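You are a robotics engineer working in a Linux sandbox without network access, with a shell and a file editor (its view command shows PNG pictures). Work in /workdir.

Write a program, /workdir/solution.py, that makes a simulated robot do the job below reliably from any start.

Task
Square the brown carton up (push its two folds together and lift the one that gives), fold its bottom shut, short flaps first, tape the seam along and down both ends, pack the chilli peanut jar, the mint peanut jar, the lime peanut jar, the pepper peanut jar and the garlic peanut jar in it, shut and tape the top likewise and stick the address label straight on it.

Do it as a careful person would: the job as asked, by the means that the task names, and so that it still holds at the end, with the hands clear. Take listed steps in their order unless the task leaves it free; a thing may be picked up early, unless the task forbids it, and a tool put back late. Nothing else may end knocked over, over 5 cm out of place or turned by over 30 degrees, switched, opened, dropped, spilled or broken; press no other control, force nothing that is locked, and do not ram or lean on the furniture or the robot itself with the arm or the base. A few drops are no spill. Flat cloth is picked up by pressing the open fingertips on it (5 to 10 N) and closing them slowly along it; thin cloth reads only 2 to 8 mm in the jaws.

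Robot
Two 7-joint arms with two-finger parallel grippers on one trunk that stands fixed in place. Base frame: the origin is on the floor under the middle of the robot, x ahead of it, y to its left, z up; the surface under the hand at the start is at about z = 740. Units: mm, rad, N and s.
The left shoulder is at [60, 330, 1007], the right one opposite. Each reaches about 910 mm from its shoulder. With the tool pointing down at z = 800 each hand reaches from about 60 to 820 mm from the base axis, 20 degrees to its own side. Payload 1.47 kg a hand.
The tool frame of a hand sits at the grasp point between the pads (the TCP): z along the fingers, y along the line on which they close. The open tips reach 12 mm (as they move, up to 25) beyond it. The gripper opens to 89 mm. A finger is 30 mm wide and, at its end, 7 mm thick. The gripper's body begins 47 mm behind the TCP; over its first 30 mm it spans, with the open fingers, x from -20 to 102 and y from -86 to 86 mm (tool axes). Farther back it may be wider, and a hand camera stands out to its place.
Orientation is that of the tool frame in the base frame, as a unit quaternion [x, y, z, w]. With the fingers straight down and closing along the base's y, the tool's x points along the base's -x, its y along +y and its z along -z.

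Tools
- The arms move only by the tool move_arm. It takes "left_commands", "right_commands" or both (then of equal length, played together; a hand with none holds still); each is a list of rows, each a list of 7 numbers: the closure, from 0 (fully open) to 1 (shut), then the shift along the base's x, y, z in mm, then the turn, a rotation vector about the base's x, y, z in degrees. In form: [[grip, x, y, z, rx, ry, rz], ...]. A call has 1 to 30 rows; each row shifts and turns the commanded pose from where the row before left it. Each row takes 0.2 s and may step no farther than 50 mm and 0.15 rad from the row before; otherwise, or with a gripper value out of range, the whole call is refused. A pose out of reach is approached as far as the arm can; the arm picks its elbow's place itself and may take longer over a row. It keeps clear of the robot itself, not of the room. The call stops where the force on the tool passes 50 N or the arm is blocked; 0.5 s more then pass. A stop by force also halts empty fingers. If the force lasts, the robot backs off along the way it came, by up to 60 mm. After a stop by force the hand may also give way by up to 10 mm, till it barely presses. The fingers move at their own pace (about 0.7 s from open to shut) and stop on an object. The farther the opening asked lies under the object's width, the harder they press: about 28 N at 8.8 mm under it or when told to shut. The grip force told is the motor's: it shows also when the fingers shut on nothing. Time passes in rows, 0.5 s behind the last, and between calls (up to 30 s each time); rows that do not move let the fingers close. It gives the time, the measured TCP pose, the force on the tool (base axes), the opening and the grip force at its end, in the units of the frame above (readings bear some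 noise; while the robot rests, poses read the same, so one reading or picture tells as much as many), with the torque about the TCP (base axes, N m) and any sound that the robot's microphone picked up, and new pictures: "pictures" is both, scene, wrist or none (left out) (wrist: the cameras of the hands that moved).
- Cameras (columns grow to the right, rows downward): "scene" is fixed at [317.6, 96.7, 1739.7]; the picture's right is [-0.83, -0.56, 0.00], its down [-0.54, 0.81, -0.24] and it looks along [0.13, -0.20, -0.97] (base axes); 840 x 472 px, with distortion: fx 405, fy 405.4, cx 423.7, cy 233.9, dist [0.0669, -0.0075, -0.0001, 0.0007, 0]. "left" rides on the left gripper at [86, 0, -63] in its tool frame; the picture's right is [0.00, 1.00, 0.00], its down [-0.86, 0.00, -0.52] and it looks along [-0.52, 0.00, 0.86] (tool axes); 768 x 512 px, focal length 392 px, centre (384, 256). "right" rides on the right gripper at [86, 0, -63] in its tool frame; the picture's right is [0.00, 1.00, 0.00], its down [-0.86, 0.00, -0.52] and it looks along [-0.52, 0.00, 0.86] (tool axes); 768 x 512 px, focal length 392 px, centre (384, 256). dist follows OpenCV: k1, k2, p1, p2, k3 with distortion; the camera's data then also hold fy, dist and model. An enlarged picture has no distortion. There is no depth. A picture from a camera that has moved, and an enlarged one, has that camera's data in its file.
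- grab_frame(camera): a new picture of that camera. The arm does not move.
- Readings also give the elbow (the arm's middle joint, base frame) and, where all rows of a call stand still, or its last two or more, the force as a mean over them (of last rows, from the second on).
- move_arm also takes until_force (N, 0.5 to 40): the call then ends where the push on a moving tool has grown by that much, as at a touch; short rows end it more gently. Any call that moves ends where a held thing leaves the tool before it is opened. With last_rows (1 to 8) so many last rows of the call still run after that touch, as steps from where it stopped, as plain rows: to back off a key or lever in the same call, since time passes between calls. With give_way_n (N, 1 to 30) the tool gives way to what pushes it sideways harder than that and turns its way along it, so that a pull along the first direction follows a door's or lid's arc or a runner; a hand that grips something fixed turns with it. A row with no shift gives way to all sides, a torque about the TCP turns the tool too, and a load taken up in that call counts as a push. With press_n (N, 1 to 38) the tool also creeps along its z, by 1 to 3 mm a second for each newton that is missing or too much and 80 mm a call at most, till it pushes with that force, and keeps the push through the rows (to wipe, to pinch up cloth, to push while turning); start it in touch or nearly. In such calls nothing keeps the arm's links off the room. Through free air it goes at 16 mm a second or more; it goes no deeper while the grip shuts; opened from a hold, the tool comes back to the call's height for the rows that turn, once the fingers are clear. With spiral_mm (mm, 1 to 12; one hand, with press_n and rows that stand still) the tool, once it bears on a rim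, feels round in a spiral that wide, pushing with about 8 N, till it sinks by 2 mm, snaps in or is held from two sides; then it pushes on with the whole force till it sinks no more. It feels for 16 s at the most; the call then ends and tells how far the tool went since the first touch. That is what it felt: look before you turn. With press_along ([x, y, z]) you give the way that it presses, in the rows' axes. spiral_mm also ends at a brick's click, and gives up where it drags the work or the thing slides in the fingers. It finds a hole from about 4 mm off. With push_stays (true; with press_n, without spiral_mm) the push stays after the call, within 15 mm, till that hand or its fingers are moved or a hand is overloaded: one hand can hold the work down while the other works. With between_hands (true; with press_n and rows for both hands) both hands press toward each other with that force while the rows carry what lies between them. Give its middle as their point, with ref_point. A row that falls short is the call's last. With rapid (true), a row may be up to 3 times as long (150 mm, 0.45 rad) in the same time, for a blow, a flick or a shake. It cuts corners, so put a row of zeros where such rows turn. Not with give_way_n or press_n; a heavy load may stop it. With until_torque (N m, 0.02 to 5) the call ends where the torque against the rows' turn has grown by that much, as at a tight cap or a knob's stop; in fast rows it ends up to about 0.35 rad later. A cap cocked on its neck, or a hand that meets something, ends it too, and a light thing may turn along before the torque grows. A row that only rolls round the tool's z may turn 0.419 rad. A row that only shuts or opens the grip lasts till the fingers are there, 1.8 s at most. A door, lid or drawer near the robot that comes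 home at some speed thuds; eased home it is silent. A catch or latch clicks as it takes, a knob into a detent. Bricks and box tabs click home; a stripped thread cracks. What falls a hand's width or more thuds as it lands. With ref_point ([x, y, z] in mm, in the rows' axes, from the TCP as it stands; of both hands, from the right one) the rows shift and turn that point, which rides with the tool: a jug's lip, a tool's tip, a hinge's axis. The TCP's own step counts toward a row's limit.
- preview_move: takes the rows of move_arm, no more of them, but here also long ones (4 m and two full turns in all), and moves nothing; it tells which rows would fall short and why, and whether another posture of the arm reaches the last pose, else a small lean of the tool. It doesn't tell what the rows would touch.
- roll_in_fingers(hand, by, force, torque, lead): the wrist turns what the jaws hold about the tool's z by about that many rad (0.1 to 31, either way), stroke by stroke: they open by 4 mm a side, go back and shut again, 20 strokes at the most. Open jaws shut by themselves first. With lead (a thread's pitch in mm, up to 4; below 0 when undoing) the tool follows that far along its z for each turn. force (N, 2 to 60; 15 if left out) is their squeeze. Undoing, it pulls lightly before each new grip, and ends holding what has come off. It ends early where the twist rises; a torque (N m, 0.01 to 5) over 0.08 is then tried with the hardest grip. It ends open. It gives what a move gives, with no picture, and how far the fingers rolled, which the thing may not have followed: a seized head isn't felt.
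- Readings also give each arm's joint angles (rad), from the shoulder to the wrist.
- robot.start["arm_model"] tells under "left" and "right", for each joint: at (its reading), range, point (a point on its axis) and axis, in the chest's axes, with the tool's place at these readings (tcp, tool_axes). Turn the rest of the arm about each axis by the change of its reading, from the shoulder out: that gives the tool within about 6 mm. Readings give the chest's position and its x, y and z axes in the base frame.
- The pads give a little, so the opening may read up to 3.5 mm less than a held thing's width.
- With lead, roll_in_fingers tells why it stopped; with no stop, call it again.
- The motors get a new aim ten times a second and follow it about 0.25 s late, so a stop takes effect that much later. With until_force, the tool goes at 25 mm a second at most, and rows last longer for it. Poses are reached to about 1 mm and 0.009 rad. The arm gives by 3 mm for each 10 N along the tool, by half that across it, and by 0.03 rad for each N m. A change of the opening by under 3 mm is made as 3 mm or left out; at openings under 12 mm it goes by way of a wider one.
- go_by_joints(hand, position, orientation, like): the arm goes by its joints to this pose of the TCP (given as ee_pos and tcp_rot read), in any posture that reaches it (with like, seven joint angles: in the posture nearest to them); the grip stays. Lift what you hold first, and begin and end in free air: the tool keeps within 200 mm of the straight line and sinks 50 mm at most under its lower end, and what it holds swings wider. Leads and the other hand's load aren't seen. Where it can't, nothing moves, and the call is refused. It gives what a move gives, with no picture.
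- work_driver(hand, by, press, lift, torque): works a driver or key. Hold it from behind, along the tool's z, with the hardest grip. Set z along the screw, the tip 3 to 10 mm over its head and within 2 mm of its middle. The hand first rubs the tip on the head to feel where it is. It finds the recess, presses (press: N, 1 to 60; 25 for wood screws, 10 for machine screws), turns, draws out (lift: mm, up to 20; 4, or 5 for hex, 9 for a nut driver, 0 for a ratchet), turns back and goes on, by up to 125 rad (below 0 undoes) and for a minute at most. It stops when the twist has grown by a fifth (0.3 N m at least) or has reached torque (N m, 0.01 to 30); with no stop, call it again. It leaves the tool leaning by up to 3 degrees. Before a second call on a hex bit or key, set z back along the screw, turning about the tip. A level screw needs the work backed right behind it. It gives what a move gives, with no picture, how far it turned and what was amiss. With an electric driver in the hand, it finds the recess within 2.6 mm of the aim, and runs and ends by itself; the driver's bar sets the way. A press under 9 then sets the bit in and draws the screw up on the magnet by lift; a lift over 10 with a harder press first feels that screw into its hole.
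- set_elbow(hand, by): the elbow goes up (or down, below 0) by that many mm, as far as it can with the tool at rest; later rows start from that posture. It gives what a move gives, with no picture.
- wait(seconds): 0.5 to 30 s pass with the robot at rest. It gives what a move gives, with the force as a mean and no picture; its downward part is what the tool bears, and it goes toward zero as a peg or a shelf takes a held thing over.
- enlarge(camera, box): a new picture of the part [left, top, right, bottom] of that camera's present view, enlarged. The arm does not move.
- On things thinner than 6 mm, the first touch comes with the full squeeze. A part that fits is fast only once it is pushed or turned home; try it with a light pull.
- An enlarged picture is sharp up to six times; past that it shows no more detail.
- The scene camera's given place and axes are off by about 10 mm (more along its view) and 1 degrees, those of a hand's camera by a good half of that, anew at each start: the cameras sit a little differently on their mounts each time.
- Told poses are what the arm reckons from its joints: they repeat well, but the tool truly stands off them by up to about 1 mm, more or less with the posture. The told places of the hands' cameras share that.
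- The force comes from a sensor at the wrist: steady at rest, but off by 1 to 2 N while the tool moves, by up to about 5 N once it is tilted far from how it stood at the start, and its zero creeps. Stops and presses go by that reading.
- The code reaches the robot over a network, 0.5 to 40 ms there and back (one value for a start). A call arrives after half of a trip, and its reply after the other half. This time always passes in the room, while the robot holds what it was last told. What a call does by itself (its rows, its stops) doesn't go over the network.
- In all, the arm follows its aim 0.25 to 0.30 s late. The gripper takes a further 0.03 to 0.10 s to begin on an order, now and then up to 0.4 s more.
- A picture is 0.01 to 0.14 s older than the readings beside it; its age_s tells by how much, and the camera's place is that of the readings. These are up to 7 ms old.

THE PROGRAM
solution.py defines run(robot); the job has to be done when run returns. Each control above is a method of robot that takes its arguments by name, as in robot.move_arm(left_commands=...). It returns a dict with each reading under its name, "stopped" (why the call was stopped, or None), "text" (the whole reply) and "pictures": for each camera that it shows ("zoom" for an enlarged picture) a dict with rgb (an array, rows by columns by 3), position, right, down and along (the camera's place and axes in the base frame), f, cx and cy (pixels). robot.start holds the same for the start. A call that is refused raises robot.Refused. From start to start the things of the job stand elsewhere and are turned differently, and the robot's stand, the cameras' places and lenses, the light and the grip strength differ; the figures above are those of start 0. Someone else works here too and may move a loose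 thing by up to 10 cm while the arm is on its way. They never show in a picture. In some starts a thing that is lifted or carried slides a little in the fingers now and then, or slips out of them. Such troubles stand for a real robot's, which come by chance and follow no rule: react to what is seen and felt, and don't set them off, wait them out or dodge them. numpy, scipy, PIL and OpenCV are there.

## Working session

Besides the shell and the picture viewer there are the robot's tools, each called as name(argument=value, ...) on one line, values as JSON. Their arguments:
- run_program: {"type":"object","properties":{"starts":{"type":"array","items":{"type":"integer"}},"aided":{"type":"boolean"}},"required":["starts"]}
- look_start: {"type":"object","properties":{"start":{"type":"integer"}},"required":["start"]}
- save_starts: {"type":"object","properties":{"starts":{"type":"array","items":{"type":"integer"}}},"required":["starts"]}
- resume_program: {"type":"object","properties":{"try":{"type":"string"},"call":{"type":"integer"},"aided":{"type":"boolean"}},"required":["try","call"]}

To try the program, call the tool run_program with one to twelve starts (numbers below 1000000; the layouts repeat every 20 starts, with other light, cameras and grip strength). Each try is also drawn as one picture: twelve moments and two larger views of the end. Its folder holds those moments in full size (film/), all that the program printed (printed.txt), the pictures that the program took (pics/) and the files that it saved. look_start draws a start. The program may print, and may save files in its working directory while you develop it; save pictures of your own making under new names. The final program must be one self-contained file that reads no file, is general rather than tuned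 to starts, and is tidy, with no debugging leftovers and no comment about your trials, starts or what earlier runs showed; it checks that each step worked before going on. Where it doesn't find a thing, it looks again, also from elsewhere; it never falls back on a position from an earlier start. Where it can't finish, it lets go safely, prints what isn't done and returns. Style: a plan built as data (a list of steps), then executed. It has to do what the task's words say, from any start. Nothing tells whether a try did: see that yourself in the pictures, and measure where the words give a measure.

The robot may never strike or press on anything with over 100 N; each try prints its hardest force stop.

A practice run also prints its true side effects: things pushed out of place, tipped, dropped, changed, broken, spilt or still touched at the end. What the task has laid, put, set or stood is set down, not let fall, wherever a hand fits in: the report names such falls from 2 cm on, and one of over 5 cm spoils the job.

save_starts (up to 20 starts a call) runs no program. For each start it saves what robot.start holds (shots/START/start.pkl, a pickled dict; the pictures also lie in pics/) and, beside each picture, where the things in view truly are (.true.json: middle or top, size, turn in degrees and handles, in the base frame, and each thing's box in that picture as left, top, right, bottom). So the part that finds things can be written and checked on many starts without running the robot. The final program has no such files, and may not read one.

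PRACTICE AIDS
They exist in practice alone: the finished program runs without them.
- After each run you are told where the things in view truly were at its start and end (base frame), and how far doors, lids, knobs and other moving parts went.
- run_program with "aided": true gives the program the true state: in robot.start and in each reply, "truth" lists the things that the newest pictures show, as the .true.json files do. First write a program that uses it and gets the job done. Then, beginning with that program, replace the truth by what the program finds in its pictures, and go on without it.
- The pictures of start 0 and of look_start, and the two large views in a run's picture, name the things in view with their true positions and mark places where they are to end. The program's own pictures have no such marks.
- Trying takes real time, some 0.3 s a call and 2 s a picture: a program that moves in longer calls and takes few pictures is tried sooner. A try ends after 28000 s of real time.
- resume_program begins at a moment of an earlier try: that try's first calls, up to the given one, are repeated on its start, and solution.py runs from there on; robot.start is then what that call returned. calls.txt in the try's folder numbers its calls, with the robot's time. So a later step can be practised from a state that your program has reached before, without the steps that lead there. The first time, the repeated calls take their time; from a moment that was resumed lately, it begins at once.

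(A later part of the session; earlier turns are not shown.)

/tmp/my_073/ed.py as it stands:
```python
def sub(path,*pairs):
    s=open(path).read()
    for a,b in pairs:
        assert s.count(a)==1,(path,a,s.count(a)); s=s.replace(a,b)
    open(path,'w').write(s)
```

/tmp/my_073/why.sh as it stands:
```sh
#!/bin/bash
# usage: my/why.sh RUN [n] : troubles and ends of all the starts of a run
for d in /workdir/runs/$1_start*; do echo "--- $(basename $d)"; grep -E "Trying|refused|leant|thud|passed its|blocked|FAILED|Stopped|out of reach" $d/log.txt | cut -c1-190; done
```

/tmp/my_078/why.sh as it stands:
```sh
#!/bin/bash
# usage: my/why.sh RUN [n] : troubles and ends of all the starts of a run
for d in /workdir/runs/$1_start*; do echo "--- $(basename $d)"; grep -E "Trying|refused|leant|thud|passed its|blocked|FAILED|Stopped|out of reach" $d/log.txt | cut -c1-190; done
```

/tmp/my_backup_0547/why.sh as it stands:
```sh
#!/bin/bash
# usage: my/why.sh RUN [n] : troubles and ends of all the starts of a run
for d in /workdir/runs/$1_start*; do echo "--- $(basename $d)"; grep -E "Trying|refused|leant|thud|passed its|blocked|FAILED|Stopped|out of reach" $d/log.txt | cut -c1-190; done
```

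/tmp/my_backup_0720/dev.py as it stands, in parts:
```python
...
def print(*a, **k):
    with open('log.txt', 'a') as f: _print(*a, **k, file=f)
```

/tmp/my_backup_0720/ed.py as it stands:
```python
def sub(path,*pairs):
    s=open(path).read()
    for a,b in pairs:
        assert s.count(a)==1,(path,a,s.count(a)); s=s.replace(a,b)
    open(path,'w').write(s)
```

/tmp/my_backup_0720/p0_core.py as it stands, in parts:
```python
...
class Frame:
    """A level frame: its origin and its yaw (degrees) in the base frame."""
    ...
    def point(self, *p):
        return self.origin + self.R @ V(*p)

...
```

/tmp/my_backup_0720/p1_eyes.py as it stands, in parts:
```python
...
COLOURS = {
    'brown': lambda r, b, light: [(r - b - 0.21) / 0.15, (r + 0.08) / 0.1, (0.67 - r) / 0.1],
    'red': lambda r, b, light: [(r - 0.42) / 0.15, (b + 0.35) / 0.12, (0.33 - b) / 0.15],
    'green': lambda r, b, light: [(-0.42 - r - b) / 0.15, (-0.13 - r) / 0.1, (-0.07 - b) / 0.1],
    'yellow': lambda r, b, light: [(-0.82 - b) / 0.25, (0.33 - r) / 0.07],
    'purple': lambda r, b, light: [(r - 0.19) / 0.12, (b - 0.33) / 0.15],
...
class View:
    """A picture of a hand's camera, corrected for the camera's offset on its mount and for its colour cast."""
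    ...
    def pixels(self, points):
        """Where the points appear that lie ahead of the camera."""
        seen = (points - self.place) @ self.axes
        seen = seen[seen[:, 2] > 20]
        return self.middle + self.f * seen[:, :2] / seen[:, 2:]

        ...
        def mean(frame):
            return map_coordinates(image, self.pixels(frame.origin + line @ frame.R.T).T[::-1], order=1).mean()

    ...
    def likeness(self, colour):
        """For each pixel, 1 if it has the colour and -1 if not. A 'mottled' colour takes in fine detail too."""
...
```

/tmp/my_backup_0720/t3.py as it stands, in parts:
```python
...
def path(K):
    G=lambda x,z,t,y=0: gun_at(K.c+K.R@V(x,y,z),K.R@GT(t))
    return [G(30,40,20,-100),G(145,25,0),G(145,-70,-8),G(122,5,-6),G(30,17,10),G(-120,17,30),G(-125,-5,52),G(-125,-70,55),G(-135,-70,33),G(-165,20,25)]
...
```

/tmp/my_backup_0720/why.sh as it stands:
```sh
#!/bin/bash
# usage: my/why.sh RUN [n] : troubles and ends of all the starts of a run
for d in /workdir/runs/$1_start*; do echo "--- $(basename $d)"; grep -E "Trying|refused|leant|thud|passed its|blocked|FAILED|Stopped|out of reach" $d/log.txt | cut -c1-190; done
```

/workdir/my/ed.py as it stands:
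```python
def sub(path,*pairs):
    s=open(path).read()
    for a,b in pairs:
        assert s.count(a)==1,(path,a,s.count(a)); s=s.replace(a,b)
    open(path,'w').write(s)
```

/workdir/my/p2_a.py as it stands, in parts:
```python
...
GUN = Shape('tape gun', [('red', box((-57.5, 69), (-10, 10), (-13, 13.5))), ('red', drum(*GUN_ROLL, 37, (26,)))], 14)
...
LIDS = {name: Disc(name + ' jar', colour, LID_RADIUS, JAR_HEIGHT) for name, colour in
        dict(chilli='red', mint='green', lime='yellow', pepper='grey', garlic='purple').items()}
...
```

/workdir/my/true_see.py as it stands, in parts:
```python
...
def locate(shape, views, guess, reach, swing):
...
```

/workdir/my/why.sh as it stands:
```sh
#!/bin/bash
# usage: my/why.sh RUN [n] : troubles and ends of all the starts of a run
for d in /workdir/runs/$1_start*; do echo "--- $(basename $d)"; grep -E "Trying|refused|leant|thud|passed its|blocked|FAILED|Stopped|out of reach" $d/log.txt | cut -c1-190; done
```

run_program(starts=[102,2,5,6,7,14], aided=true)

```text
start 102: the program ran to its end; ended at 146 s after 78 calls; force stops 0; side effects: none; picture: runs/088_start102/film.png
truly, at the start (base frame, mm): brown carton middle [467.0, -127.0, 742.0], turned -84.0 degrees; chilli peanut jar middle [382.0, 170.0, 788.0], turned -105.0 degrees; brown carton inside top [422.0, -132.0, 838.0], turned -84.0 degrees; mint peanut jar middle [418.0, 74.0, 788.0], turned -96.0 degrees; lime peanut jar middle [473.0, 161.0, 788.0], turned -87.0 degrees; pepper peanut jar middle [509.0, 64.0, 788.0], turned -105.0 degrees; garlic peanut jar middle [565.0, 151.0, 788.0], turned -96.0 degrees; address label middle [697.0, 82.0, 815.0], turned -84.0 degrees; jar board middle [468.0, 115.0, 745.0], turned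 -96.0 degrees; brown carton left bottom flap middle [370.0, -118.0, 749.0], turned to 0.0 degrees (shut 90.0, open 0.0); brown carton front bottom flap middle [368.0, -138.0, 742.0], turned to 0.0 degrees (shut 90.0, open 0.0); brown carton left wall middle [464.0, -107.0, 749.0], turned to 2.0 degrees (shut 90.0, open 0.0); brown carton back bottom flap middle [389.0, -327.0, 752.0], turned to 0.0 degrees (shut 90.0, open 0.0); brown carton left top flap middle [559.0, -97.0, 749.0], turned to 0.0 degrees (shut 90.0, open 0.0); brown carton back wall middle [487.0, -316.0, 752.0], turned to 178.0 degrees (shut 90.0, open 0.0); brown carton front top flap middle [565.0, -117.0, 742.0], turned to 0.0 degrees (shut 90.0, open 0.0)
truly, at the end (base frame, mm): brown carton middle [576.0, -76.0, 886.0], turned 138.0 degrees; chilli peanut jar middle [382.0, 170.0, 788.0], turned -105.0 degrees; brown carton inside top [511.0, -148.0, 931.0], turned 138.0 degrees; mint peanut jar middle [418.0, 74.0, 788.0], turned -96.0 degrees; lime peanut jar middle [473.0, 161.0, 788.0], turned -87.0 degrees; pepper peanut jar middle [509.0, 64.0, 788.0], turned -105.0 degrees; garlic peanut jar middle [565.0, 151.0, 788.0], turned -96.0 degrees; address label middle [697.0, 82.0, 815.0], turned -84.0 degrees; brown carton left bottom flap middle [598.0, -227.0, 981.0], turned to -0.2 degrees (shut 90.0, open 0.0); brown carton right bottom flap middle [424.0, -70.0, 981.0], turned to -0.0 degrees (shut 90.0, open 0.0); brown carton back bottom flap middle [446.0, -220.0, 985.0], turned to 0.0 degrees (shut 90.0, open 0.0); brown carton front bottom flap middle [576.0, -76.0, 985.0], turned to -0.0 degrees (shut 90.0, open 0.0); brown carton left wall middle [598.0, -227.0, 886.0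], turned to 90.0 degrees (shut 90.0, open 0.0); brown carton right wall middle [424.0, -70.0, 886.0], turned to 90.0 degrees (shut 90.0, open 0.0); brown carton back wall middle [446.0, -220.0, 886.0], turned to 90.0 degrees (shut 90.0, open 0.0); brown carton left top flap middle [598.0, -227.0, 792.0], turned to 0.1 degrees (shut 90.0, open 0.0)
truly, parts that move: brown carton left bottom flap turns from 90 (shut) to 0 (open) degrees: 0 at the start, -0.2 to 0.1 on the way, -0.2 at the end; brown carton front bottom flap turns from 90 (shut) to 0 (open) degrees: 0 at the start, 0 to 0 on the way, -0 at the end; brown carton left wall turns from 90 (shut) to 0 (open) degrees: 2 at the start, 2 to 128.3 on the way, 90 at the end; brown carton back bottom flap turns from 90 (shut) to 0 (open) degrees: 0 at the start, 0 to 0 on the way, 0 at the end; brown carton left top flap turns from 90 (shut) to 0 (open) degrees: 0 at the start, 0 to 0.1 on the way, 0.1 at the end; brown carton back wall turns from 90 (shut) to 0 (open) degrees: 178 at the start, 51.7 to 178 on the way, 90 at the end; brown carton front top flap turns from 90 (shut) to 0 (open) degrees: 0 at the start, 0 to 0 on the way, -0 at the end; brown carton back top flap turns from 90 (shut) to 0 (open) degrees: 0 at the start, 0 to 2.1 on the way, 2.1 at the end

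start 2: the program ran to its end; ended at 145 s after 76 calls; force stops 0; side effects: none; picture: runs/088_start2/film.png
truly, at the start (base frame, mm): brown carton middle [467.0, -127.0, 742.0], turned -84.0 degrees; chilli peanut jar middle [382.0, 171.0, 788.0], turned -105.0 degrees; brown carton inside top [422.0, -132.0, 838.0], turned -84.0 degrees; mint peanut jar middle [418.0, 74.0, 788.0], turned -96.0 degrees; lime peanut jar middle [473.0, 161.0, 788.0], turned -87.0 degrees; pepper peanut jar middle [509.0, 65.0, 788.0], turned -105.0 degrees; garlic peanut jar middle [565.0, 151.0, 788.0], turned -96.0 degrees; address label middle [697.0, 82.0, 815.0], turned -84.0 degrees; brown carton left wall middle [464.0, -107.0, 749.0], turned to 2.0 degrees (shut 90.0, open 0.0); brown carton left bottom flap middle [370.0, -118.0, 749.0], turned to 0.0 degrees (shut 90.0, open 0.0); brown carton front bottom flap middle [368.0, -138.0, 742.0], turned to 0.0 degrees (shut 90.0, open 0.0); brown carton left top flap middle [559.0, -97.0, 749.0], turned to 0.0 degrees (shut 90.0, open 0.0); brown carton front top flap middle [565.0, -117.0, 742.0], turned to 0.0 degrees (shut 90.0, open 0.0); brown carton back wall middle [487.0, -316.0, 752.0], turned to 178.0 degrees (shut 90.0, open 0.0); brown carton back bottom flap middle [389.0, -327.0, 752.0], turned to 0.0 degrees (shut 90.0, open 0.0); brown carton back top flap middle [586.0, -305.0, 752.0], turned to 0.0 degrees (shut 90.0, open 0.0)
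truly, at the end (base frame, mm): brown carton middle [577.0, -74.0, 886.0], turned 139.0 degrees; chilli peanut jar middle [382.0, 171.0, 788.0], turned -105.0 degrees; brown carton inside top [514.0, -147.0, 931.0], turned 139.0 degrees; mint peanut jar middle [418.0, 74.0, 788.0], turned -96.0 degrees; lime peanut jar middle [473.0, 161.0, 788.0], turned -87.0 degrees; pepper peanut jar middle [509.0, 65.0, 788.0], turned -105.0 degrees; garlic peanut jar middle [565.0, 151.0, 788.0], turned -96.0 degrees; address label middle [697.0, 82.0, 815.0], turned -84.0 degrees; brown carton left bottom flap middle [600.0, -222.0, 981.0], turned to 0.2 degrees (shut 90.0, open 0.0); brown carton right bottom flap middle [423.0, -69.0, 981.0], turned to -0.1 degrees (shut 90.0, open 0.0); brown carton back bottom flap middle [447.0, -218.0, 985.0], turned to 0.0 degrees (shut 90.0, open 0.0); brown carton front bottom flap middle [577.0, -74.0, 985.0], turned to -0.0 degrees (shut 90.0, open 0.0); brown carton left wall middle [600.0, -222.0, 886.0], turned to 88.5 degrees (shut 90.0, open 0.0); brown carton right wall middle [423.0, -69.0, 886.0], turned to 88.5 degrees (shut 90.0, open 0.0); brown carton back wall middle [447.0, -218.0, 886.0], turned to 91.5 degrees (shut 90.0, open 0.0); brown carton left top flap middle [600.0, -222.0, 792.0], turned to 0.1 degrees (shut 90.0, open 0.0)
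truly, parts that move: brown carton left wall turns from 90 (shut) to 0 (open) degrees: 2 at the start, 2 to 128.2 on the way, 88.5 at the end; brown carton left bottom flap turns from 90 (shut) to 0 (open) degrees: 0 at the start, 0 to 0.2 on the way, 0.2 at the end; brown carton front bottom flap turns from 90 (shut) to 0 (open) degrees: 0 at the start, 0 to 0 on the way, -0 at the end; brown carton left top flap turns from 90 (shut) to 0 (open) degrees: 0 at the start, 0 to 0.1 on the way, 0.1 at the end; brown carton front top flap turns from 90 (shut) to 0 (open) degrees: 0 at the start, 0 to 0 on the way, 0 at the end; brown carton back wall turns from 90 (shut) to 0 (open) degrees: 178 at the start, 51.8 to 178 on the way, 91.5 at the end; brown carton back bottom flap turns from 90 (shut) to 0 (open) degrees: 0 at the start, 0 to 0 on the way, 0 at the end; brown carton back top flap turns from 90 (shut) to 0 (open) degrees: 0 at the start, 0 to 0 on the way, 0 at the end

start 5: the program ran to its end; ended at 150 s after 79 calls; force stops 0; side effects: none; picture: runs/088_start5/film.png
truly, at the start (base frame, mm): brown carton middle [506.0, -149.0, 742.0], turned -85.0 degrees; chilli peanut jar middle [363.0, 168.0, 788.0], turned -98.0 degrees; brown carton inside top [462.0, -153.0, 838.0], turned -85.0 degrees; mint peanut jar middle [411.0, 77.0, 788.0], turned -89.0 degrees; lime peanut jar middle [455.0, 171.0, 788.0], turned -80.0 degrees; pepper peanut jar middle [503.0, 80.0, 788.0], turned -98.0 degrees; garlic peanut jar middle [547.0, 173.0, 788.0], turned -89.0 degrees; address label middle [696.0, 90.0, 815.0], turned -98.0 degrees; brown carton left bottom flap middle [410.0, -137.0, 749.0], turned to 0.0 degrees (shut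 90.0, open 0.0); brown carton front bottom flap middle [408.0, -158.0, 742.0], turned to 0.0 degrees (shut 90.0, open 0.0); brown carton left wall middle [505.0, -129.0, 749.0], turned to 2.0 degrees (shut 90.0, open 0.0); jar board middle [456.0, 125.0, 745.0], turned -89.0 degrees; brown carton back bottom flap middle [424.0, -347.0, 752.0], turned to 0.0 degrees (shut 90.0, open 0.0); brown carton back wall middle [522.0, -339.0, 752.0], turned to 178.0 degrees (shut 90.0, open 0.0); brown carton left top flap middle [599.0, -121.0, 749.0], turned to 0.0 degrees (shut 90.0, open 0.0); brown carton front top flap middle [605.0, -141.0, 742.0], turned to 0.0 degrees (shut 90.0, open 0.0)
truly, at the end (base frame, mm): brown carton middle [571.0, -80.0, 886.0], turned 141.0 degrees; chilli peanut jar middle [363.0, 168.0, 788.0], turned -98.0 degrees; brown carton inside top [511.0, -156.0, 931.0], turned 141.0 degrees; mint peanut jar middle [411.0, 77.0, 788.0], turned -89.0 degrees; lime peanut jar middle [455.0, 171.0, 788.0], turned -80.0 degrees; pepper peanut jar middle [503.0, 80.0, 788.0], turned -98.0 degrees; garlic peanut jar middle [547.0, 173.0, 788.0], turned -89.0 degrees; address label middle [696.0, 90.0, 815.0], turned -98.0 degrees; brown carton left bottom flap middle [598.0, -226.0, 981.0], turned to -0.1 degrees (shut 90.0, open 0.0); brown carton right bottom flap middle [416.0, -79.0, 981.0], turned to -0.0 degrees (shut 90.0, open 0.0); brown carton front bottom flap middle [571.0, -81.0, 985.0], turned to 0.1 degrees (shut 90.0, open 0.0); brown carton back bottom flap middle [442.0, -225.0, 985.0], turned to 0.0 degrees (shut 90.0, open 0.0); brown carton left wall middle [598.0, -226.0, 886.0], turned to 86.6 degrees (shut 90.0, open 0.0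); brown carton right wall middle [415.0, -79.0, 886.0], turned to 86.6 degrees (shut 90.0, open 0.0); brown carton back wall middle [442.0, -225.0, 886.0], turned to 93.4 degrees (shut 90.0, open 0.0); brown carton left top flap middle [598.0, -226.0, 792.0], turned to 0.1 degrees (shut 90.0, open 0.0)
truly, parts that move: brown carton left bottom flap turns from 90 (shut) to 0 (open) degrees: 0 at the start, -0.1 to 0.1 on the way, -0.1 at the end; brown carton front bottom flap turns from 90 (shut) to 0 (open) degrees: 0 at the start, 0 to 0.1 on the way, 0.1 at the end; brown carton left wall turns from 90 (shut) to 0 (open) degrees: 2 at the start, 2 to 127.7 on the way, 86.6 at the end; brown carton back bottom flap turns from 90 (shut) to 0 (open) degrees: 0 at the start, 0 to 0 on the way, 0 at the end; brown carton back wall turns from 90 (shut) to 0 (open) degrees: 178 at the start, 52.3 to 178 on the way, 93.4 at the end; brown carton left top flap turns from 90 (shut) to 0 (open) degrees: 0 at the start, 0 to 0.1 on the way, 0.1 at the end; brown carton front top flap turns from 90 (shut) to 0 (open) degrees: 0 at the start, 0 to 0.1 on the way, 0.1 at the end; brown carton back top flap turns from 90 (shut) to 0 (open) degrees: 0 at the start, 0 to 0 on the way, 0 at the end

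start 6: the program ran to its end; ended at 151 s after 79 calls; force stops 0; side effects: none; picture: runs/088_start6/film.png
truly, at the start (base frame, mm): brown carton middle [448.0, -125.0, 742.0], turned -79.0 degrees; chilli peanut jar middle [353.0, 171.0, 788.0], turned -101.0 degrees; brown carton inside top [404.0, -133.0, 838.0], turned -79.0 degrees; mint peanut jar middle [395.0, 77.0, 788.0], turned -92.0 degrees; lime peanut jar middle [445.0, 168.0, 788.0], turned -83.0 degrees; pepper peanut jar middle [487.0, 74.0, 788.0], turned -101.0 degrees; garlic peanut jar middle [537.0, 164.0, 788.0], turned -92.0 degrees; address label middle [691.0, 98.0, 815.0], turned -87.0 degrees; jar board middle [443.0, 122.0, 745.0], turned -92.0 degrees; brown carton left bottom flap middle [351.0, -123.0, 749.0], turned to 0.0 degrees (shut 90.0, open 0.0); brown carton front bottom flap middle [351.0, -144.0, 742.0], turned to 0.0 degrees (shut 90.0, open 0.0); brown carton left wall middle [444.0, -105.0, 749.0], turned to 2.0 degrees (shut 90.0, open 0.0); brown carton left top flap middle [538.0, -88.0, 749.0], turned to 0.0 degrees (shut 90.0, open 0.0); brown carton front top flap middle [545.0, -107.0, 742.0], turned to 0.0 degrees (shut 90.0, open 0.0); brown carton back bottom flap middle [386.0, -330.0, 752.0], turned to 0.0 degrees (shut 90.0, open 0.0); brown carton back wall middle [484.0, -312.0, 752.0], turned to 178.0 degrees (shut 90.0, open 0.0)
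truly, at the end (base frame, mm): brown carton middle [576.0, -76.0, 886.0], turned 139.0 degrees; chilli peanut jar middle [353.0, 171.0, 788.0], turned -101.0 degrees; brown carton inside top [512.0, -148.0, 931.0], turned 139.0 degrees; mint peanut jar middle [395.0, 77.0, 788.0], turned -92.0 degrees; lime peanut jar middle [445.0, 168.0, 788.0], turned -83.0 degrees; pepper peanut jar middle [487.0, 74.0, 788.0], turned -101.0 degrees; garlic peanut jar middle [537.0, 164.0, 788.0], turned -92.0 degrees; address label middle [691.0, 98.0, 815.0], turned -87.0 degrees; brown carton right bottom flap middle [423.0, -70.0, 981.0], turned to -0.0 degrees (shut 90.0, open 0.0); brown carton left bottom flap middle [598.0, -225.0, 981.0], turned to -0.2 degrees (shut 90.0, open 0.0); brown carton back bottom flap middle [446.0, -219.0, 985.0], turned to 0.2 degrees (shut 90.0, open 0.0); brown carton front bottom flap middle [576.0, -76.0, 985.0], turned to 0.0 degrees (shut 90.0, open 0.0); brown carton right wall middle [423.0, -70.0, 886.0], turned to 89.1 degrees (shut 90.0, open 0.0); brown carton left wall middle [598.0, -225.0, 886.0], turned to 89.1 degrees (shut 90.0, open 0.0); brown carton back wall middle [446.0, -219.0, 886.0], turned to 90.9 degrees (shut 90.0, open 0.0); brown carton right top flap middle [424.0, -71.0, 792.0], turned to 1.0 degrees (shut 90.0, open 0.0)
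truly, parts that move: brown carton left bottom flap turns from 90 (shut) to 0 (open) degrees: 0 at the start, -0.4 to 0.3 on the way, -0.2 at the end; brown carton front bottom flap turns from 90 (shut) to 0 (open) degrees: 0 at the start, 0 to 0 on the way, 0 at the end; brown carton left wall turns from 90 (shut) to 0 (open) degrees: 2 at the start, 2 to 128.6 on the way, 89.1 at the end; brown carton left top flap turns from 90 (shut) to 0 (open) degrees: 0 at the start, 0 to 0.1 on the way, 0.1 at the end; brown carton front top flap turns from 90 (shut) to 0 (open) degrees: 0 at the start, 0 to 0.1 on the way, 0.1 at the end; brown carton back bottom flap turns from 90 (shut) to 0 (open) degrees: 0 at the start, 0 to 0.2 on the way, 0.2 at the end; brown carton back wall turns from 90 (shut) to 0 (open) degrees: 178 at the start, 51.4 to 178 on the way, 90.9 at the end; brown carton back top flap turns from 90 (shut) to 0 (open) degrees: 0 at the start, 0 to 0.8 on the way, 0.8 at the end

start 7: the program ran to its end; ended at 149 s after 78 calls; force stops 0; side effects: none; picture: runs/088_start7/film.png
truly, at the start (base frame, mm): brown carton middle [500.0, -157.0, 742.0], turned -89.0 degrees; chilli peanut jar middle [369.0, 176.0, 788.0], turned -106.0 degrees; brown carton inside top [455.0, -158.0, 838.0], turned -89.0 degrees; mint peanut jar middle [404.0, 79.0, 788.0], turned -97.0 degrees; lime peanut jar middle [461.0, 165.0, 788.0], turned -88.0 degrees; pepper peanut jar middle [495.0, 69.0, 788.0], turned -106.0 degrees; garlic peanut jar middle [552.0, 154.0, 788.0], turned -97.0 degrees; address label middle [683.0, 86.0, 815.0], turned -84.0 degrees; brown carton left bottom flap middle [404.0, -139.0, 749.0], turned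 to 0.0 degrees (shut 90.0, open 0.0); brown carton left wall middle [499.0, -137.0, 749.0], turned to 2.0 degrees (shut 90.0, open 0.0); brown carton front bottom flap middle [401.0, -159.0, 742.0], turned to 0.0 degrees (shut 90.0, open 0.0); brown carton left top flap middle [594.0, -135.0, 749.0], turned to 0.0 degrees (shut 90.0, open 0.0); jar board middle [455.0, 120.0, 745.0], turned -97.0 degrees; brown carton front top flap middle [599.0, -155.0, 742.0], turned to 0.0 degrees (shut 90.0, open 0.0); brown carton back bottom flap middle [404.0, -349.0, 752.0], turned to 0.0 degrees (shut 90.0, open 0.0); brown carton back wall middle [503.0, -347.0, 752.0], turned to 178.0 degrees (shut 90.0, open 0.0)
truly, at the end (base frame, mm): brown carton middle [574.0, -77.0, 886.0], turned 138.0 degrees; chilli peanut jar middle [369.0, 176.0, 788.0], turned -106.0 degrees; brown carton inside top [510.0, -149.0, 931.0], turned 138.0 degrees; mint peanut jar middle [404.0, 79.0, 788.0], turned -97.0 degrees; lime peanut jar middle [461.0, 165.0, 788.0], turned -88.0 degrees; pepper peanut jar middle [495.0, 69.0, 788.0], turned -106.0 degrees; garlic peanut jar middle [552.0, 154.0, 788.0], turned -97.0 degrees; address label middle [683.0, 86.0, 815.0], turned -84.0 degrees; brown carton left bottom flap middle [596.0, -227.0, 981.0], turned to -0.3 degrees (shut 90.0, open 0.0); brown carton right bottom flap middle [422.0, -71.0, 981.0], turned to -0.1 degrees (shut 90.0, open 0.0); brown carton front bottom flap middle [574.0, -77.0, 985.0], turned to -0.0 degrees (shut 90.0, open 0.0); brown carton back bottom flap middle [444.0, -220.0, 985.0], turned to -0.0 degrees (shut 90.0, open 0.0); brown carton left wall middle [596.0, -226.0, 886.0], turned to 89.4 degrees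 (shut 90.0, open 0.0); brown carton right wall middle [422.0, -71.0, 886.0], turned to 89.4 degrees (shut 90.0, open 0.0); brown carton back wall middle [444.0, -220.0, 886.0], turned to 90.6 degrees (shut 90.0, open 0.0); brown carton left top flap middle [596.0, -226.0, 792.0], turned to 0.1 degrees (shut 90.0, open 0.0)
truly, parts that move: brown carton left bottom flap turns from 90 (shut) to 0 (open) degrees: 0 at the start, -0.3 to 0.1 on the way, -0.3 at the end; brown carton left wall turns from 90 (shut) to 0 (open) degrees: 2 at the start, 2 to 127.9 on the way, 89.4 at the end; brown carton front bottom flap turns from 90 (shut) to 0 (open) degrees: 0 at the start, 0 to 0 on the way, -0 at the end; brown carton left top flap turns from 90 (shut) to 0 (open) degrees: 0 at the start, 0 to 0.1 on the way, 0.1 at the end; brown carton front top flap turns from 90 (shut) to 0 (open) degrees: 0 at the start, 0 to 0.1 on the way, 0.1 at the end; brown carton back bottom flap turns from 90 (shut) to 0 (open) degrees: 0 at the start, 0 to 0 on the way, -0 at the end; brown carton back wall turns from 90 (shut) to 0 (open) degrees: 178 at the start, 52.1 to 178 on the way, 90.6 at the end; brown carton back top flap turns from 90 (shut) to 0 (open) degrees: 0 at the start, 0 to 0 on the way, 0 at the end

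start 14: the program ran to its end; ended at 149 s after 76 calls; force stops 0; side effects: none; picture: runs/088_start14/film.png
truly, at the start (base frame, mm): brown carton middle [452.0, -151.0, 742.0], turned -76.0 degrees; chilli peanut jar middle [343.0, 166.0, 788.0], turned -99.0 degrees; brown carton inside top [409.0, -161.0, 838.0], turned -76.0 degrees; mint peanut jar middle [389.0, 74.0, 788.0], turned -90.0 degrees; lime peanut jar middle [435.0, 166.0, 788.0], turned -81.0 degrees; pepper peanut jar middle [481.0, 74.0, 788.0], turned -99.0 degrees; garlic peanut jar middle [527.0, 166.0, 788.0], turned -90.0 degrees; address label middle [695.0, 72.0, 815.0], turned -90.0 degrees; brown carton left wall middle [448.0, -131.0, 749.0], turned to 2.0 degrees (shut 90.0, open 0.0); brown carton left bottom flap middle [355.0, -153.0, 749.0], turned to 0.0 degrees (shut 90.0, open 0.0); brown carton front bottom flap middle [356.0, -174.0, 742.0], turned to 0.0 degrees (shut 90.0, open 0.0); jar board middle [435.0, 120.0, 745.0], turned -90.0 degrees; brown carton left top flap middle [540.0, -109.0, 749.0], turned to 0.0 degrees (shut 90.0, open 0.0); brown carton front top flap middle [549.0, -128.0, 742.0], turned to 0.0 degrees (shut 90.0, open 0.0); brown carton back wall middle [497.0, -335.0, 752.0], turned to 178.0 degrees (shut 90.0, open 0.0); brown carton back bottom flap middle [401.0, -358.0, 752.0], turned to 0.0 degrees (shut 90.0, open 0.0)
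truly, at the end (base frame, mm): brown carton middle [574.0, -76.0, 886.0], turned 138.0 degrees; chilli peanut jar middle [343.0, 166.0, 788.0], turned -99.0 degrees; brown carton inside top [509.0, -149.0, 931.0], turned 138.0 degrees; mint peanut jar middle [389.0, 74.0, 788.0], turned -90.0 degrees; lime peanut jar middle [435.0, 166.0, 788.0], turned -81.0 degrees; pepper peanut jar middle [481.0, 74.0, 788.0], turned -99.0 degrees; garlic peanut jar middle [527.0, 166.0, 788.0], turned -90.0 degrees; brown carton right bottom flap middle [422.0, -71.0, 981.0], turned to 0.5 degrees (shut 90.0, open 0.0); brown carton left bottom flap middle [596.0, -226.0, 981.0], turned to 0.2 degrees (shut 90.0, open 0.0); brown carton front bottom flap middle [574.0, -76.0, 985.0], turned to 0.0 degrees (shut 90.0, open 0.0); brown carton back bottom flap middle [444.0, -220.0, 985.0], turned to 0.0 degrees (shut 90.0, open 0.0); brown carton right wall middle [421.0, -70.0, 886.0], turned to 89.5 degrees (shut 90.0, open 0.0); brown carton left wall middle [596.0, -226.0, 886.0], turned to 89.5 degrees (shut 90.0, open 0.0); brown carton back wall middle [444.0, -220.0, 886.0], turned to 90.5 degrees (shut 90.0, open 0.0); brown carton right top flap middle [422.0, -71.0, 792.0], turned to 0.8 degrees (shut 90.0, open 0.0); brown carton left top flap middle [596.0, -226.0, 792.0], turned to 0.0 degrees (shut 90.0, open 0.0)
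truly, parts that move: brown carton left wall turns from 90 (shut) to 0 (open) degrees: 2 at the start, 2 to 128.3 on the way, 89.5 at the end; brown carton left bottom flap turns from 90 (shut) to 0 (open) degrees: 0 at the start, 0 to 0.2 on the way, 0.2 at the end; brown carton front bottom flap turns from 90 (shut) to 0 (open) degrees: 0 at the start, 0 to 0 on the way, 0 at the end; brown carton left top flap turns from 90 (shut) to 0 (open) degrees: 0 at the start, 0 to 0 on the way, 0 at the end; brown carton front top flap turns from 90 (shut) to 0 (open) degrees: 0 at the start, 0 to 0.3 on the way, 0.3 at the end; brown carton back wall turns from 90 (shut) to 0 (open) degrees: 178 at the start, 51.7 to 178 on the way, 90.5 at the end; brown carton back bottom flap turns from 90 (shut) to 0 (open) degrees: 0 at the start, 0 to 0 on the way, 0 at the end; brown carton back top flap turns from 90 (shut) to 0 (open) degrees: 0 at the start, 0 to 0 on the way, 0 at the end
```

```bash
cd /workdir; my/why.sh 088; for d in runs/088*; do echo $d; grep -E "see tape|roll |merits|lane|squeeze|lift (10|50|90)|top |bent" $d/log.txt | cut -c1-150; done
```

```text
--- 088_start102
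--- 088_start14
--- 088_start2
--- 088_start5
--- 088_start6
--- 088_start7
runs/088_start102
[7] see tape gun [ 412.1 -541.5  769. ] 13.8 fit 0.78 moved 3 err [0.4 1.5 0. ] 0.8 10.9s
[16] see tape gun [ 412.3 -542.4  769. ] 13.6 fit 0.91 moved 1 err [0.4 0.5 0. ] 0.6 1.0s
   roll [  37.  -365.8   55. ] [  36.8 -364.6   55. ]
   merits [ 10.   9.   8.   4.   0.  -3.  -7. -10. -14. -17. -21. -24. -27. -30. -32. -34. -35. -36. -36. -36. -36. -36. -36.]
   lane -44
[20] squeeze 7.0 l p[-43.8 118.3  27. ] F[-0.1  9.3  2.6] w0.0 r p[ -44.9 -312.6   30.3] F[ -1.1 -12.3   3.6] w0.0
[21] squeeze 11.0 l p[-43.4 118.4  25.9] F[-0.6 15.4  4.3] w0.0 r p[ -45.2 -312.    31. ] F[ -0.9 -18.8   4.6] w0.0
[22] squeeze 12.3 l p[-43.3 118.4  25.8] F[-1.9 18.5  6.9] w0.0 r p[ -45.1 -311.9   31. ] F[ -1.8 -20.4   5.8] w0.0
[23] lift 10 l p[-42.2 121.2  52.2] F[ 0.5 20.5  0.2] w0.0 r p[ -46.2 -308.2   28.5] F[ -0.7 -20.7  -0.6] w0.0
[27] lift 50 l p[-43.5 118.  199. ] F[0.8 5.2 3.3] w0.0 r p[ -45.2 -238.6   31.1] F[ 0.  -6.1 -1.8] w0.0
[31] lift 90 l p[-44.2  27.9 255.9] F[0.6 0.9 6.1] w0.0 r p[ -43.6 -193.7   29.1] F[-1.3 -2.4  4.6] w0.0
[39] top -0.2 l p[-43.2  28.3 256. ] F[1.9 0.3 5.9] w0.0 r p[  0.3 -34.7 266.4] F[-0.4  0.4  5.4] w0.0
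[47] bent -1.5 l p[-45.1 118.7 266.4] F[ 0.3 -0.3  0. ] w0.0 r p[ -0.5 -38.8 266.2] F[-2.3 -0.4  9.6] w0.0
runs/088_start14
[7] see tape gun [ 384.8 -555.5  769. ] 0.9 fit 0.81 moved 30 err [0.8 0.5 0. ] 0.9 15.4s
[16] see tape gun [ 384.5 -557.6  769. ] 0.4 fit 0.69 moved 2 err [ 0.5 -1.6  0. ] 0.4 1.4s
   roll [ -34.2 -385.9   55. ] [ -33.4 -382.8   55. ]
   merits [-16. -16. -16. -16. -16. -16. -16. -15. -15. -13. -12. -10.  -8.  -6.  -3.  -1.   2.   5.   8.  10.  10.  10.  10.]
   lane 32
[20] squeeze 7.0 l p[ 32.8 117.   26.4] F[-0.4  9.9  2.5] w0.0 r p[  31.4 -313.8   31.5] F[  0.1 -12.2   1.3] w0.0
[21] squeeze 11.0 l p[ 33.1 116.6  26.3] F[-3.7 17.8  6.9] w0.0 r p[  30.2 -313.8   31.5] F[  0.5 -16.5   0.1] w0.0
[22] lift 10 l p[ 34.2 118.5  53.5] F[ 0.  17.2  0.3] w0.0 r p[  29.4 -310.9   30.1] F[  0.1 -17.1   0.1] w0.0
[26] lift 50 l p[ 33.3 115.6 199.3] F[0.4 5.9 4.2] w0.0 r p[  31.6 -241.7   32. ] F[ 0.4 -7.6 -1.8] w0.0
[30] lift 90 l p[ 32.5  26.8 256.9] F[-0.2  1.7  6.4] w0.0 r p[  31.9 -196.3   28.4] F[-0.5 -3.3 -1.5] w0.0
[38] top -1.0 l p[ 32.5  27.  256.9] F[-0.2  1.2  6.1] w0.0 r p[  0.1 -35.1 265. ] F[-1.8  0.3  5.6] w0.0
[46] bent -1.9 l p[ 32.4 116.9 265.7] F[ 0.3  0.5 -0.4] w0.0 r p[  2.2 -39.1 264.9] F[ 2.1 -0.4  8.3] w0.0
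runs/088_start2
[7] see tape gun [ 412.5 -543.1  769. ] 13.8 fit 0.83 moved 4 err [ 0.5 -0.2  0. ] 0.8 8.8s
[16] see tape gun [ 411.6 -544.1  769. ] 13.8 fit 0.91 moved 1 err [-0.6 -1.   0. ] 0.8 0.8s
   roll [  33.8 -366.3   55. ] [  34.7 -365.3   55. ]
   merits [ 10.   9.   5.   1.  -2.  -6. -10. -13. -16. -20. -23. -26. -29. -31. -33. -35. -35. -35. -36. -36. -36. -36. -36.]
   lane -44
[20] squeeze 7.0 l p[-43.4 118.8  26.9] F[-0.7  9.7  2.1] w0.0 r p[ -44.1 -312.8   30.3] F[ -1.3 -12.5   3.1] w0.0
[21] squeeze 11.0 l p[-43.  119.   26.4] F[-1.9 17.2  6.2] w0.0 r p[ -44.2 -311.9   30.7] F[ -1.  -18.3   2.9] w0.0
[22] lift 10 l p[-41.8 121.3  53.3] F[ 0.6 18.6  0.1] w0.0 r p[ -45.7 -308.4   28.2] F[  0.  -19.   -0.1] w0.0
[26] lift 50 l p[-43.1 118.7 199.2] F[-0.   4.6  3.2] w0.0 r p[ -44.6 -239.    31.2] F[-0.3 -6.6 -2. ] w0.0
[30] lift 90 l p[-43.8  28.7 256.8] F[0.8 1.  6.6] w0.0 r p[ -42.8 -193.4   28.6] F[ 0.2 -1.6  0.2] w0.0
[38] top -0.1 l p[-43.7  28.7 256.9] F[1.1 0.2 6.5] w0.0 r p[  1.2 -35.4 266. ] F[0.3 0.9 5.1] w0.0
[46] bent -0.6 l p[-45.  118.6 266.1] F[ 0.1 -0.4  0. ] w0.0 r p[  0.1 -40.5 265.5] F[-2.1 -0.5  8.4] w0.0
runs/088_start5
[7] see tape gun [ 371.6 -552.3  769. ] 4.9 fit 0.61 moved 40 err [ 0.6 -0.3  0. ] -0.1 10.8s
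[16] see tape gun [ 371.3 -552.5  769. ] 4.3 fit 0.83 moved 0 err [ 0.3 -0.5  0. ] -0.7 1.2s
   roll [ -45.7 -365.3   55. ] [ -45.7 -363.8   55. ]
   merits [-37. -37. -37. -36. -36. -34. -32. -30. -27. -24. -20. -17. -13. -10.  -6.  -3.   1.   5.   9.  10.  10.  10.  10.]
   lane 36
[20] squeeze 7.0 l p[ 37.6 118.3  26.9] F[-0.4  8.2  2. ] w0.0 r p[  35.2 -313.6   29.3] F[ -0.1 -10.    2.2] w0.0
[21] squeeze 11.0 l p[ 38.5 118.1  26.8] F[-1.6 14.1  4.5] w0.0 r p[  34.5 -312.9   29.4] F[  0.8 -14.9   1.4] w0.0
[22] squeeze 12.9 l p[ 38.8 118.   26.8] F[-2.3 16.9  5.9] w0.0 r p[  34.3 -312.8   29.4] F[  0.6 -16.8   1.3] w0.0
[23] lift 10 l p[ 39.6 119.6  53.7] F[-0.3 17.4  0.4] w0.0 r p[  33.4 -310.6   27.8] F[ -0.2 -17.8   0.3] w0.0
[27] lift 50 l p[ 37.8 117.  198.8] F[-0.7  7.1  5.1] w0.0 r p[  35.3 -241.2   29.7] F[ 0.3 -7.9 -0.8] w0.0
[31] lift 90 l p[ 36.   28.7 257.1] F[-0.9  1.3  6.9] w0.0 r p[  37.1 -194.    28.6] F[-2.7 -2.4  4.1] w0.0
[39] top -0.9 l p[ 36.   28.6 257.2] F[-0.7  0.9  6.6] w0.0 r p[  0.8 -36.  265.9] F[-1.2 -0.1  5.6] w0.0
[47] bent -1.2 l p[ 36.1 117.9 265.8] F[-0.2 -0.  -0.2] w0.0 r p[  0.8 -39.5 266.1] F[ 1.8 -0.5  6.5] w0.0
runs/088_start6
[7] see tape gun [ 383.  -564.4  769. ] 15.4 fit 0.28 moved 36 err [0.4 1.5 0. ] 0.4 13.7s
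[16] see tape gun [ 382.1 -565.5  769. ] 14.2 fit 0.26 moved 1 err [-0.8  0.7  0. ] -0.8 1.7s
   roll [ -10.4 -389.1   55. ] [ -10.2 -385.5   55. ]
   merits [ -8.  -9. -11. -12. -12. -13. -13. -13. -13. -13. -12. -12. -12. -12. -11. -10.  -9.  -7.  -5.  -3.  -1.   2.   2.]
   lane 44
[20] squeeze 7.0 l p[ 46.  117.7  26.5] F[-1.1  8.9  3.9] w0.0 r p[  42.5 -314.1   30.3] F[ -0.3 -12.1   2.4] w0.0
[21] squeeze 11.0 l p[ 46.4 117.4  26.5] F[-2.8 15.7  7.2] w0.0 r p[  41.9 -313.6   30.4] F[ -0.  -17.1   1.8] w0.0
[22] squeeze 12.1 l p[ 46.5 117.4  26.5] F[-2.3 16.7  7.6] w0.0 r p[  41.7 -313.6   30.5] F[  0.3 -19.1   1.5] w0.0
[23] lift 10 l p[ 47.  119.9  52.2] F[ 0.5 17.9  0.2] w0.0 r p[  40.6 -310.6   29.1] F[ -0.1 -18.2   0.1] w0.0
[27] lift 50 l p[ 45.5 118.1 198. ] F[0.3 5.9 4.3] w0.0 r p[  42.3 -240.9   31. ] F[-0.2 -8.5  0.2] w0.0
[31] lift 90 l p[ 46.3  28.5 257. ] F[1.9 0.6 6.8] w0.0 r p[  43.3 -193.6   28.5] F[-0.6 -1.9  0.6] w0.0
[41] top -0.5 l p[ 46.2  28.  257.1] F[2.4 0.2 6.5] w0.0 r p[ -0.8 -35.3 265.6] F[-0.9  0.2  4.5] w0.0
[49] bent -1.3 l p[ 44.2 118.6 266.5] F[ 0.5  0.2 -0. ] w0.0 r p[ -0.3 -38.7 265.7] F[-2.1 -0.2 10.1] w0.0
runs/088_start7
[7] see tape gun [ 411.3 -523.5  769. ] -13.9 fit 0.82 moved 17 err [-0.8  0.4  0. ] 0.1 12.4s
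[16] see tape gun [ 410.3 -524.1  769. ] -14.0 fit 0.89 moved 1 err [-1.6 -0.5  0. ] 0.0 1.5s
   roll [  32.6 -375.5   55. ] [  33.7 -374.8   55. ]
   merits [ 10.  10.   8.   4.   1.  -2.  -6.  -9. -12. -15. -17. -20. -22. -24. -25. -26. -26. -26. -26. -26. -26. -26. -26.]
   lane -40
[20] squeeze 7.0 l p[-38.5 118.4  26.6] F[-0.2  8.2  2.1] w0.0 r p[ -41.  -311.7   29.8] F[ -0.3 -11.    2.8] w0.0
[21] squeeze 11.0 l p[-38.1 118.7  26.5] F[-1.7 14.3  4.3] w0.0 r p[ -41.4 -311.3   30. ] F[ -0.8 -16.5   3.3] w0.0
[22] squeeze 12.8 l p[-38.  118.6  26.5] F[-2.4 17.9  7.4] w0.0 r p[ -41.4 -311.3   29.8] F[  0.4 -20.    2.2] w0.0
[23] lift 10 l p[-37.  120.9  52.6] F[-0.1 19.1  0.3] w0.0 r p[ -42.3 -307.9   27.5] F[ -0.5 -19.1  -0.3] w0.0
[27] lift 50 l p[-37.9 118.2 198.5] F[0.2 6.  4.5] w0.0 r p[ -40.8 -239.8   30.8] F[ 0.3 -7.6 -1.4] w0.0
[31] lift 90 l p[-39.7  28.6 256.8] F[0.1 0.9 6.9] w0.0 r p[ -40.4 -192.7   28.5] F[0.1 1.5 4.2] w0.0
[39] top -1.1 l p[-39.7  28.4 257. ] F[0.2 0.6 7. ] w0.0 r p[ -0.9 -36.  265.1] F[-1.6  0.4  5.7] w0.0
[47] bent -2.1 l p[-40.6 118.5 265.8] F[-0.  -0.3 -0.1] w0.0 r p[  0.7 -39.6 264.8] F[-1.  -0.1  6.9] w0.0
```

```bash
cd /workdir; cat my/margins.py | head -40; grep -H "see tape gun" runs/07*/log.txt runs/08*/log.txt | sed -E 's/runs\/([^/]*)\/log.txt:(\[[0-9]+\]).*fit ([-0-9.]+).*/\3 \1 \2/' | sort -n | head -12; cat > /tmp/v.py <<'E'
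import sys,pickle,cv2,numpy as np
sys.path.insert(0,'/workdir')
src=open('/workdir/my/p0_core.py').read()+open('/workdir/my/p1_eyes.py').read()+open('/workdir/my/p2_a.py').read()
exec(src)
def load(f):
    d=pickle.load(open(f,'rb')); vs=[]
    for (png,ff,mid,place,axes),cast in zip(d['views'],d['casts']):
        rgb=cv2.imdecode(png,1)
        v=View(dict(rgb=rgb,f=ff,cx=mid[0]+.5,cy=mid[1]+.5,position=place,right=axes[:,0],down=axes[:,1],along=axes[:,2]),np.zeros(6),cast); vs.append(v)
    return d,vs
if __name__=='__main__':
    rows=[]
    for f in sys.argv[2:]:
        d,vs=load(f); v=vs[-1]; L=v.likeness(sys.argv[1]); print(d['casts'][0])
        rows.append(np.hstack([v.rgb[...,::-1],cv2.cvtColor(((L+1)*127).astype(np.uint8),cv2.COLOR_GRAY2BGR)]))
        fr=Frame(*d['found'])
        for p in ((0,0,13),(-40,0,13),(130+25,27,26),(130-25,27,26),(130,27+47,26),(130,27-47,26)):
            c,r=v.pixels(fr.point(*p)[None])[0].astype(int)
            if 0<=c<768 and 0<=r<512: l=v.logs[r-2:r+3,c-2:c+3].mean((0,1)); print(p,v.rgb[r,c],'r %.2f b %.2f'%(l[0]-l[1],l[2]-l[1]))
    cv2.imwrite('/workdir/my/a.png',np.vstack(rows))
E
python3 /tmp/v.py red runs/088_start6/see_016_tape.pkl
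```

```text
import glob,re,sys,numpy as np,collections
D=collections.defaultdict(list)
for pat in sys.argv[1:]:
  for d in sorted(glob.glob('runs/%s_start*'%pat)):
    try: L=open(d+'/log.txt').read().splitlines()
    except: continue
    step=0; tag=d[5:].replace('start','')
    for l in L:
        m=re.match(r'== (\d+) ',l)
        if m: step=int(m.group(1))+1; continue
        m=re.match(r'\s+seam \[(.*?)\] (\S+) (\S+)',l)
        if m:
            D['seam v',step].append((float(m.group(1).split()[1]),tag)); D['seam yaw',step].append((float(m.group(2)),tag)); D['seam dark',step].append((float(m.group(3)),tag))
        m=re.match(r'\[\d+\] see (.*?) \[.*?\] \S+ fit (\S+) moved (\d+)(?: err \[(.*?)\] (\S+))?',l)
        if m:
            s=step if not m.group(1).endswith('jar') else (0 if step==0 else 11)
            D['fit '+m.group(1),s].append((float(m.group(2)),tag))
            if m.group(4) and float(m.group(2))>0.25 and not m.group(1).endswith('jar'):
                e=np.array(m.group(4).split(),float); D['err '+m.group(1),s].append((np.hypot(*e[:2]),tag)); D['eyaw '+m.group(1),s].append((float(m.group(5)),tag))
        m=re.match(r'\s+roller (\S+) aside (\S+) longer (\S+)',l)
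        if m:
            for k,n in enumerate(('roller fit','aside','longer')): D[n,step].append((float(m.group(k+1)),tag))
for k in sorted(D,key=lambda k:(k[1],k[0])):
    v=sorted(D[k]); x=np.array([a for a,_ in v])
    if k[0].endswith('jar') and k[1]==11: continue
    print('%2d %-22s n=%3d  min %.2f(%s) p10 %.2f med %.2f p90 %.2f max %.2f(%s)'%(k[1],k[0],len(v),*v[0],*np.percentile(x,[10,50,90]),*v[-1]))
-1.00 079_start23 [102]
-0.99 079_start23 [104]
-0.99 079_start23 [106]
-0.99 079_start23 [108]
-0.99 083_start16 [72]
-0.98 082_start16 [13]
-0.97 082_start16 [15]
-0.97 082_start16 [17]
-0.96 082_start16 [19]
-0.66 083_start16 [78]
-0.59 083_start16 [74]
-0.56 080_start16 [19]
[-0.00167942  0.         -0.00242472]
(0, 0, 13) [253 142 139] r 0.55 b -0.01
(155, 27, 26) [255 137 135] r 0.61 b -0.01
(105, 27, 26) [254 155 153] r 0.48 b 0.00
(130, 74, 26) [255 191  90] r 0.30 b -0.72
(130, -20, 26) [255 255 255] r 0.00 b 0.00
```

View /workdir/my/a.png

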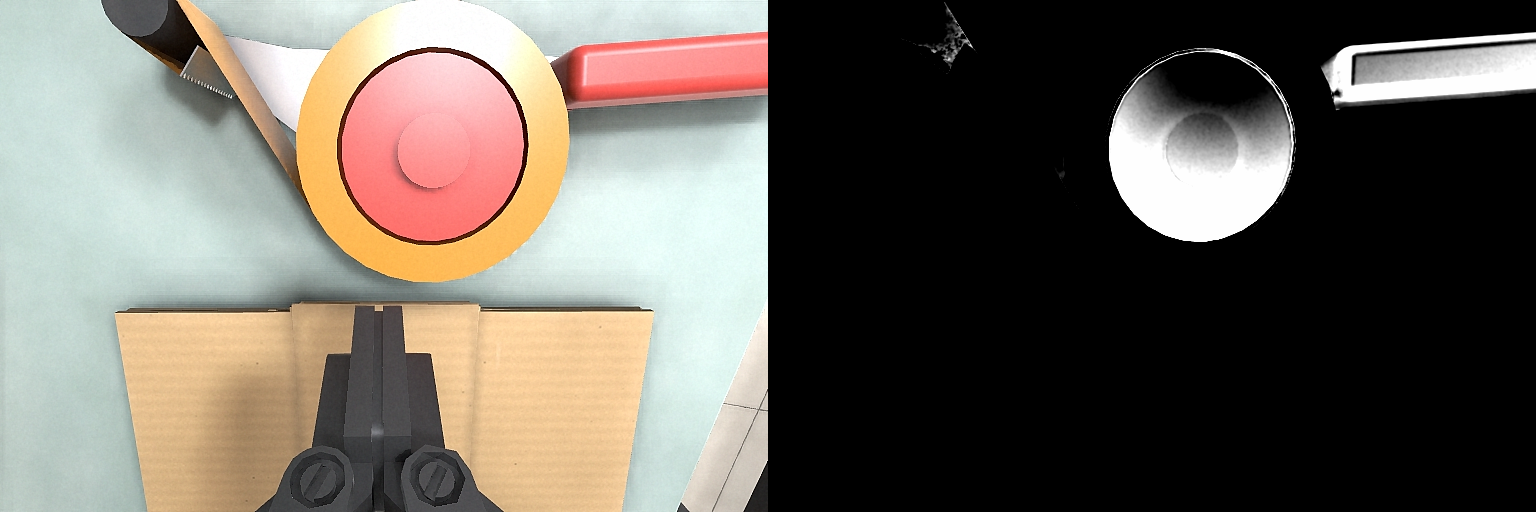

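```bash
cd /workdir; ls runs/*/see_*tape.pkl | wc -l; ls runs/*/see_*chilli.pkl | wc -l; ls -d runs/*_start6; du -sh runs; df -h /workdir | tail -1; cat > /tmp/reg.py <<'E'
import glob
exec(open('/tmp/v.py').read().split("if __name__")[0])
old=COLOURS['red']; new=lambda r,b,light:[(r-1.2*abs(b)-0.15)/0.12,(0.35-abs(b))/0.12]
kind=sys.argv[1]; out=[]
files=sorted(glob.glob(f'/workdir/runs/0[78]*/see_*{kind}.pkl'))
for f in files:
    d,vs=load(f); res=[]
    fr=Frame(*d['found'])
    for c in (old,new):
        COLOURS['red']=c
        for v in vs: v.maps={}
        if kind=='tape': F,fit=GUN.locate(vs,fr,14,3)
        else: F,fit=LIDS['chilli'].locate(vs,Frame(*d['guess']),d['reach'],0)
        res.append((F,fit))
    out.append((res[0][1],res[1][1],np.linalg.norm(res[0][0].origin-res[1][0].origin),res[1][0].yaw-res[0][0].yaw,f[14:]))
out.sort()
for o in out:
    if -0.2<o[0]<0.55 and (kind=='tape' or o[1]>0.25) or o[1]<o[0]-0.08 or (o[2]>2 and o[1]>0.25) or (o[0]<0.25<o[1]): print('%.2f %.2f d %.1f yaw %.1f %s'%o)
print(len(out),np.median([o[2] for o in out]))
E
(timeout 550 python3 /tmp/reg.py tape > /tmp/r1.txt 2>&1 & timeout 550 python3 /tmp/reg.py chilli > /tmp/r2.txt 2>&1; wait); cat /tmp/r1.txt /tmp/r2.txt
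```

```text
288
253
runs/039_start6
runs/088_start6
3.7G	runs
/dev/vda        252G  5.3G   76G   7% /
Traceback (most recent call last):
  File "/tmp/reg.py", line 7, in <module>
    d,vs=load(f); res=[]
         ~~~~^^^
  File "<string>", line 7, in load
KeyError: 'casts'
Traceback (most recent call last):
  File "/tmp/reg.py", line 7, in <module>
    d,vs=load(f); res=[]
         ~~~~^^^
  File "<string>", line 7, in load
KeyError: 'casts'
```

```bash
cd /workdir; sed -i "s/zip(d\['views'\],d\['casts'\])/zip(d['views'],d.get('casts',[0]*9))/" /tmp/v.py; (timeout 550 python3 /tmp/reg.py tape > /tmp/r1.txt 2>&1 & timeout 550 python3 /tmp/reg.py chilli > /tmp/r2.txt 2>&1; wait); cat /tmp/r1.txt /tmp/r2.txt
```

```text
0.26 0.84 d 0.2 yaw -0.1 088_start6/see_016_tape.pkl
0.28 0.79 d 0.3 yaw -0.3 088_start6/see_007_tape.pkl
0.46 0.87 d 0.1 yaw -0.1 079_start26/see_007_tape.pkl
265 0.506043366380902
0.24 0.34 d 0.0 yaw 0.0 076_start45/see_020_chilli.pkl
0.26 0.34 d 0.0 yaw 0.0 076_start45/see_024_chilli.pkl
0.38 0.38 d 0.0 yaw 0.0 088_start14/see_015_chilli.pkl
0.44 0.44 d 0.0 yaw 0.0 079_start34/see_015_chilli.pkl
0.55 0.55 d 0.0 yaw 0.0 084_start31/see_015_chilli.pkl
237 0.0
```

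```bash
cd /workdir; python3 - <<'E'
exec(open('/workdir/my/ed.py').read())
sub('/workdir/my/p1_eyes.py',("[(r - 0.42) / 0.15, (b + 0.35) / 0.12, (0.33 - b) / 0.15]","[(r - 1.2 * abs(b) - 0.15) / 0.12, (0.35 - abs(b)) / 0.12]"))
E
ls shots
```

```text
0
1
10
11
12
13
14
15
16
17
18
19
2
3
4
5
6
7
8
9
```

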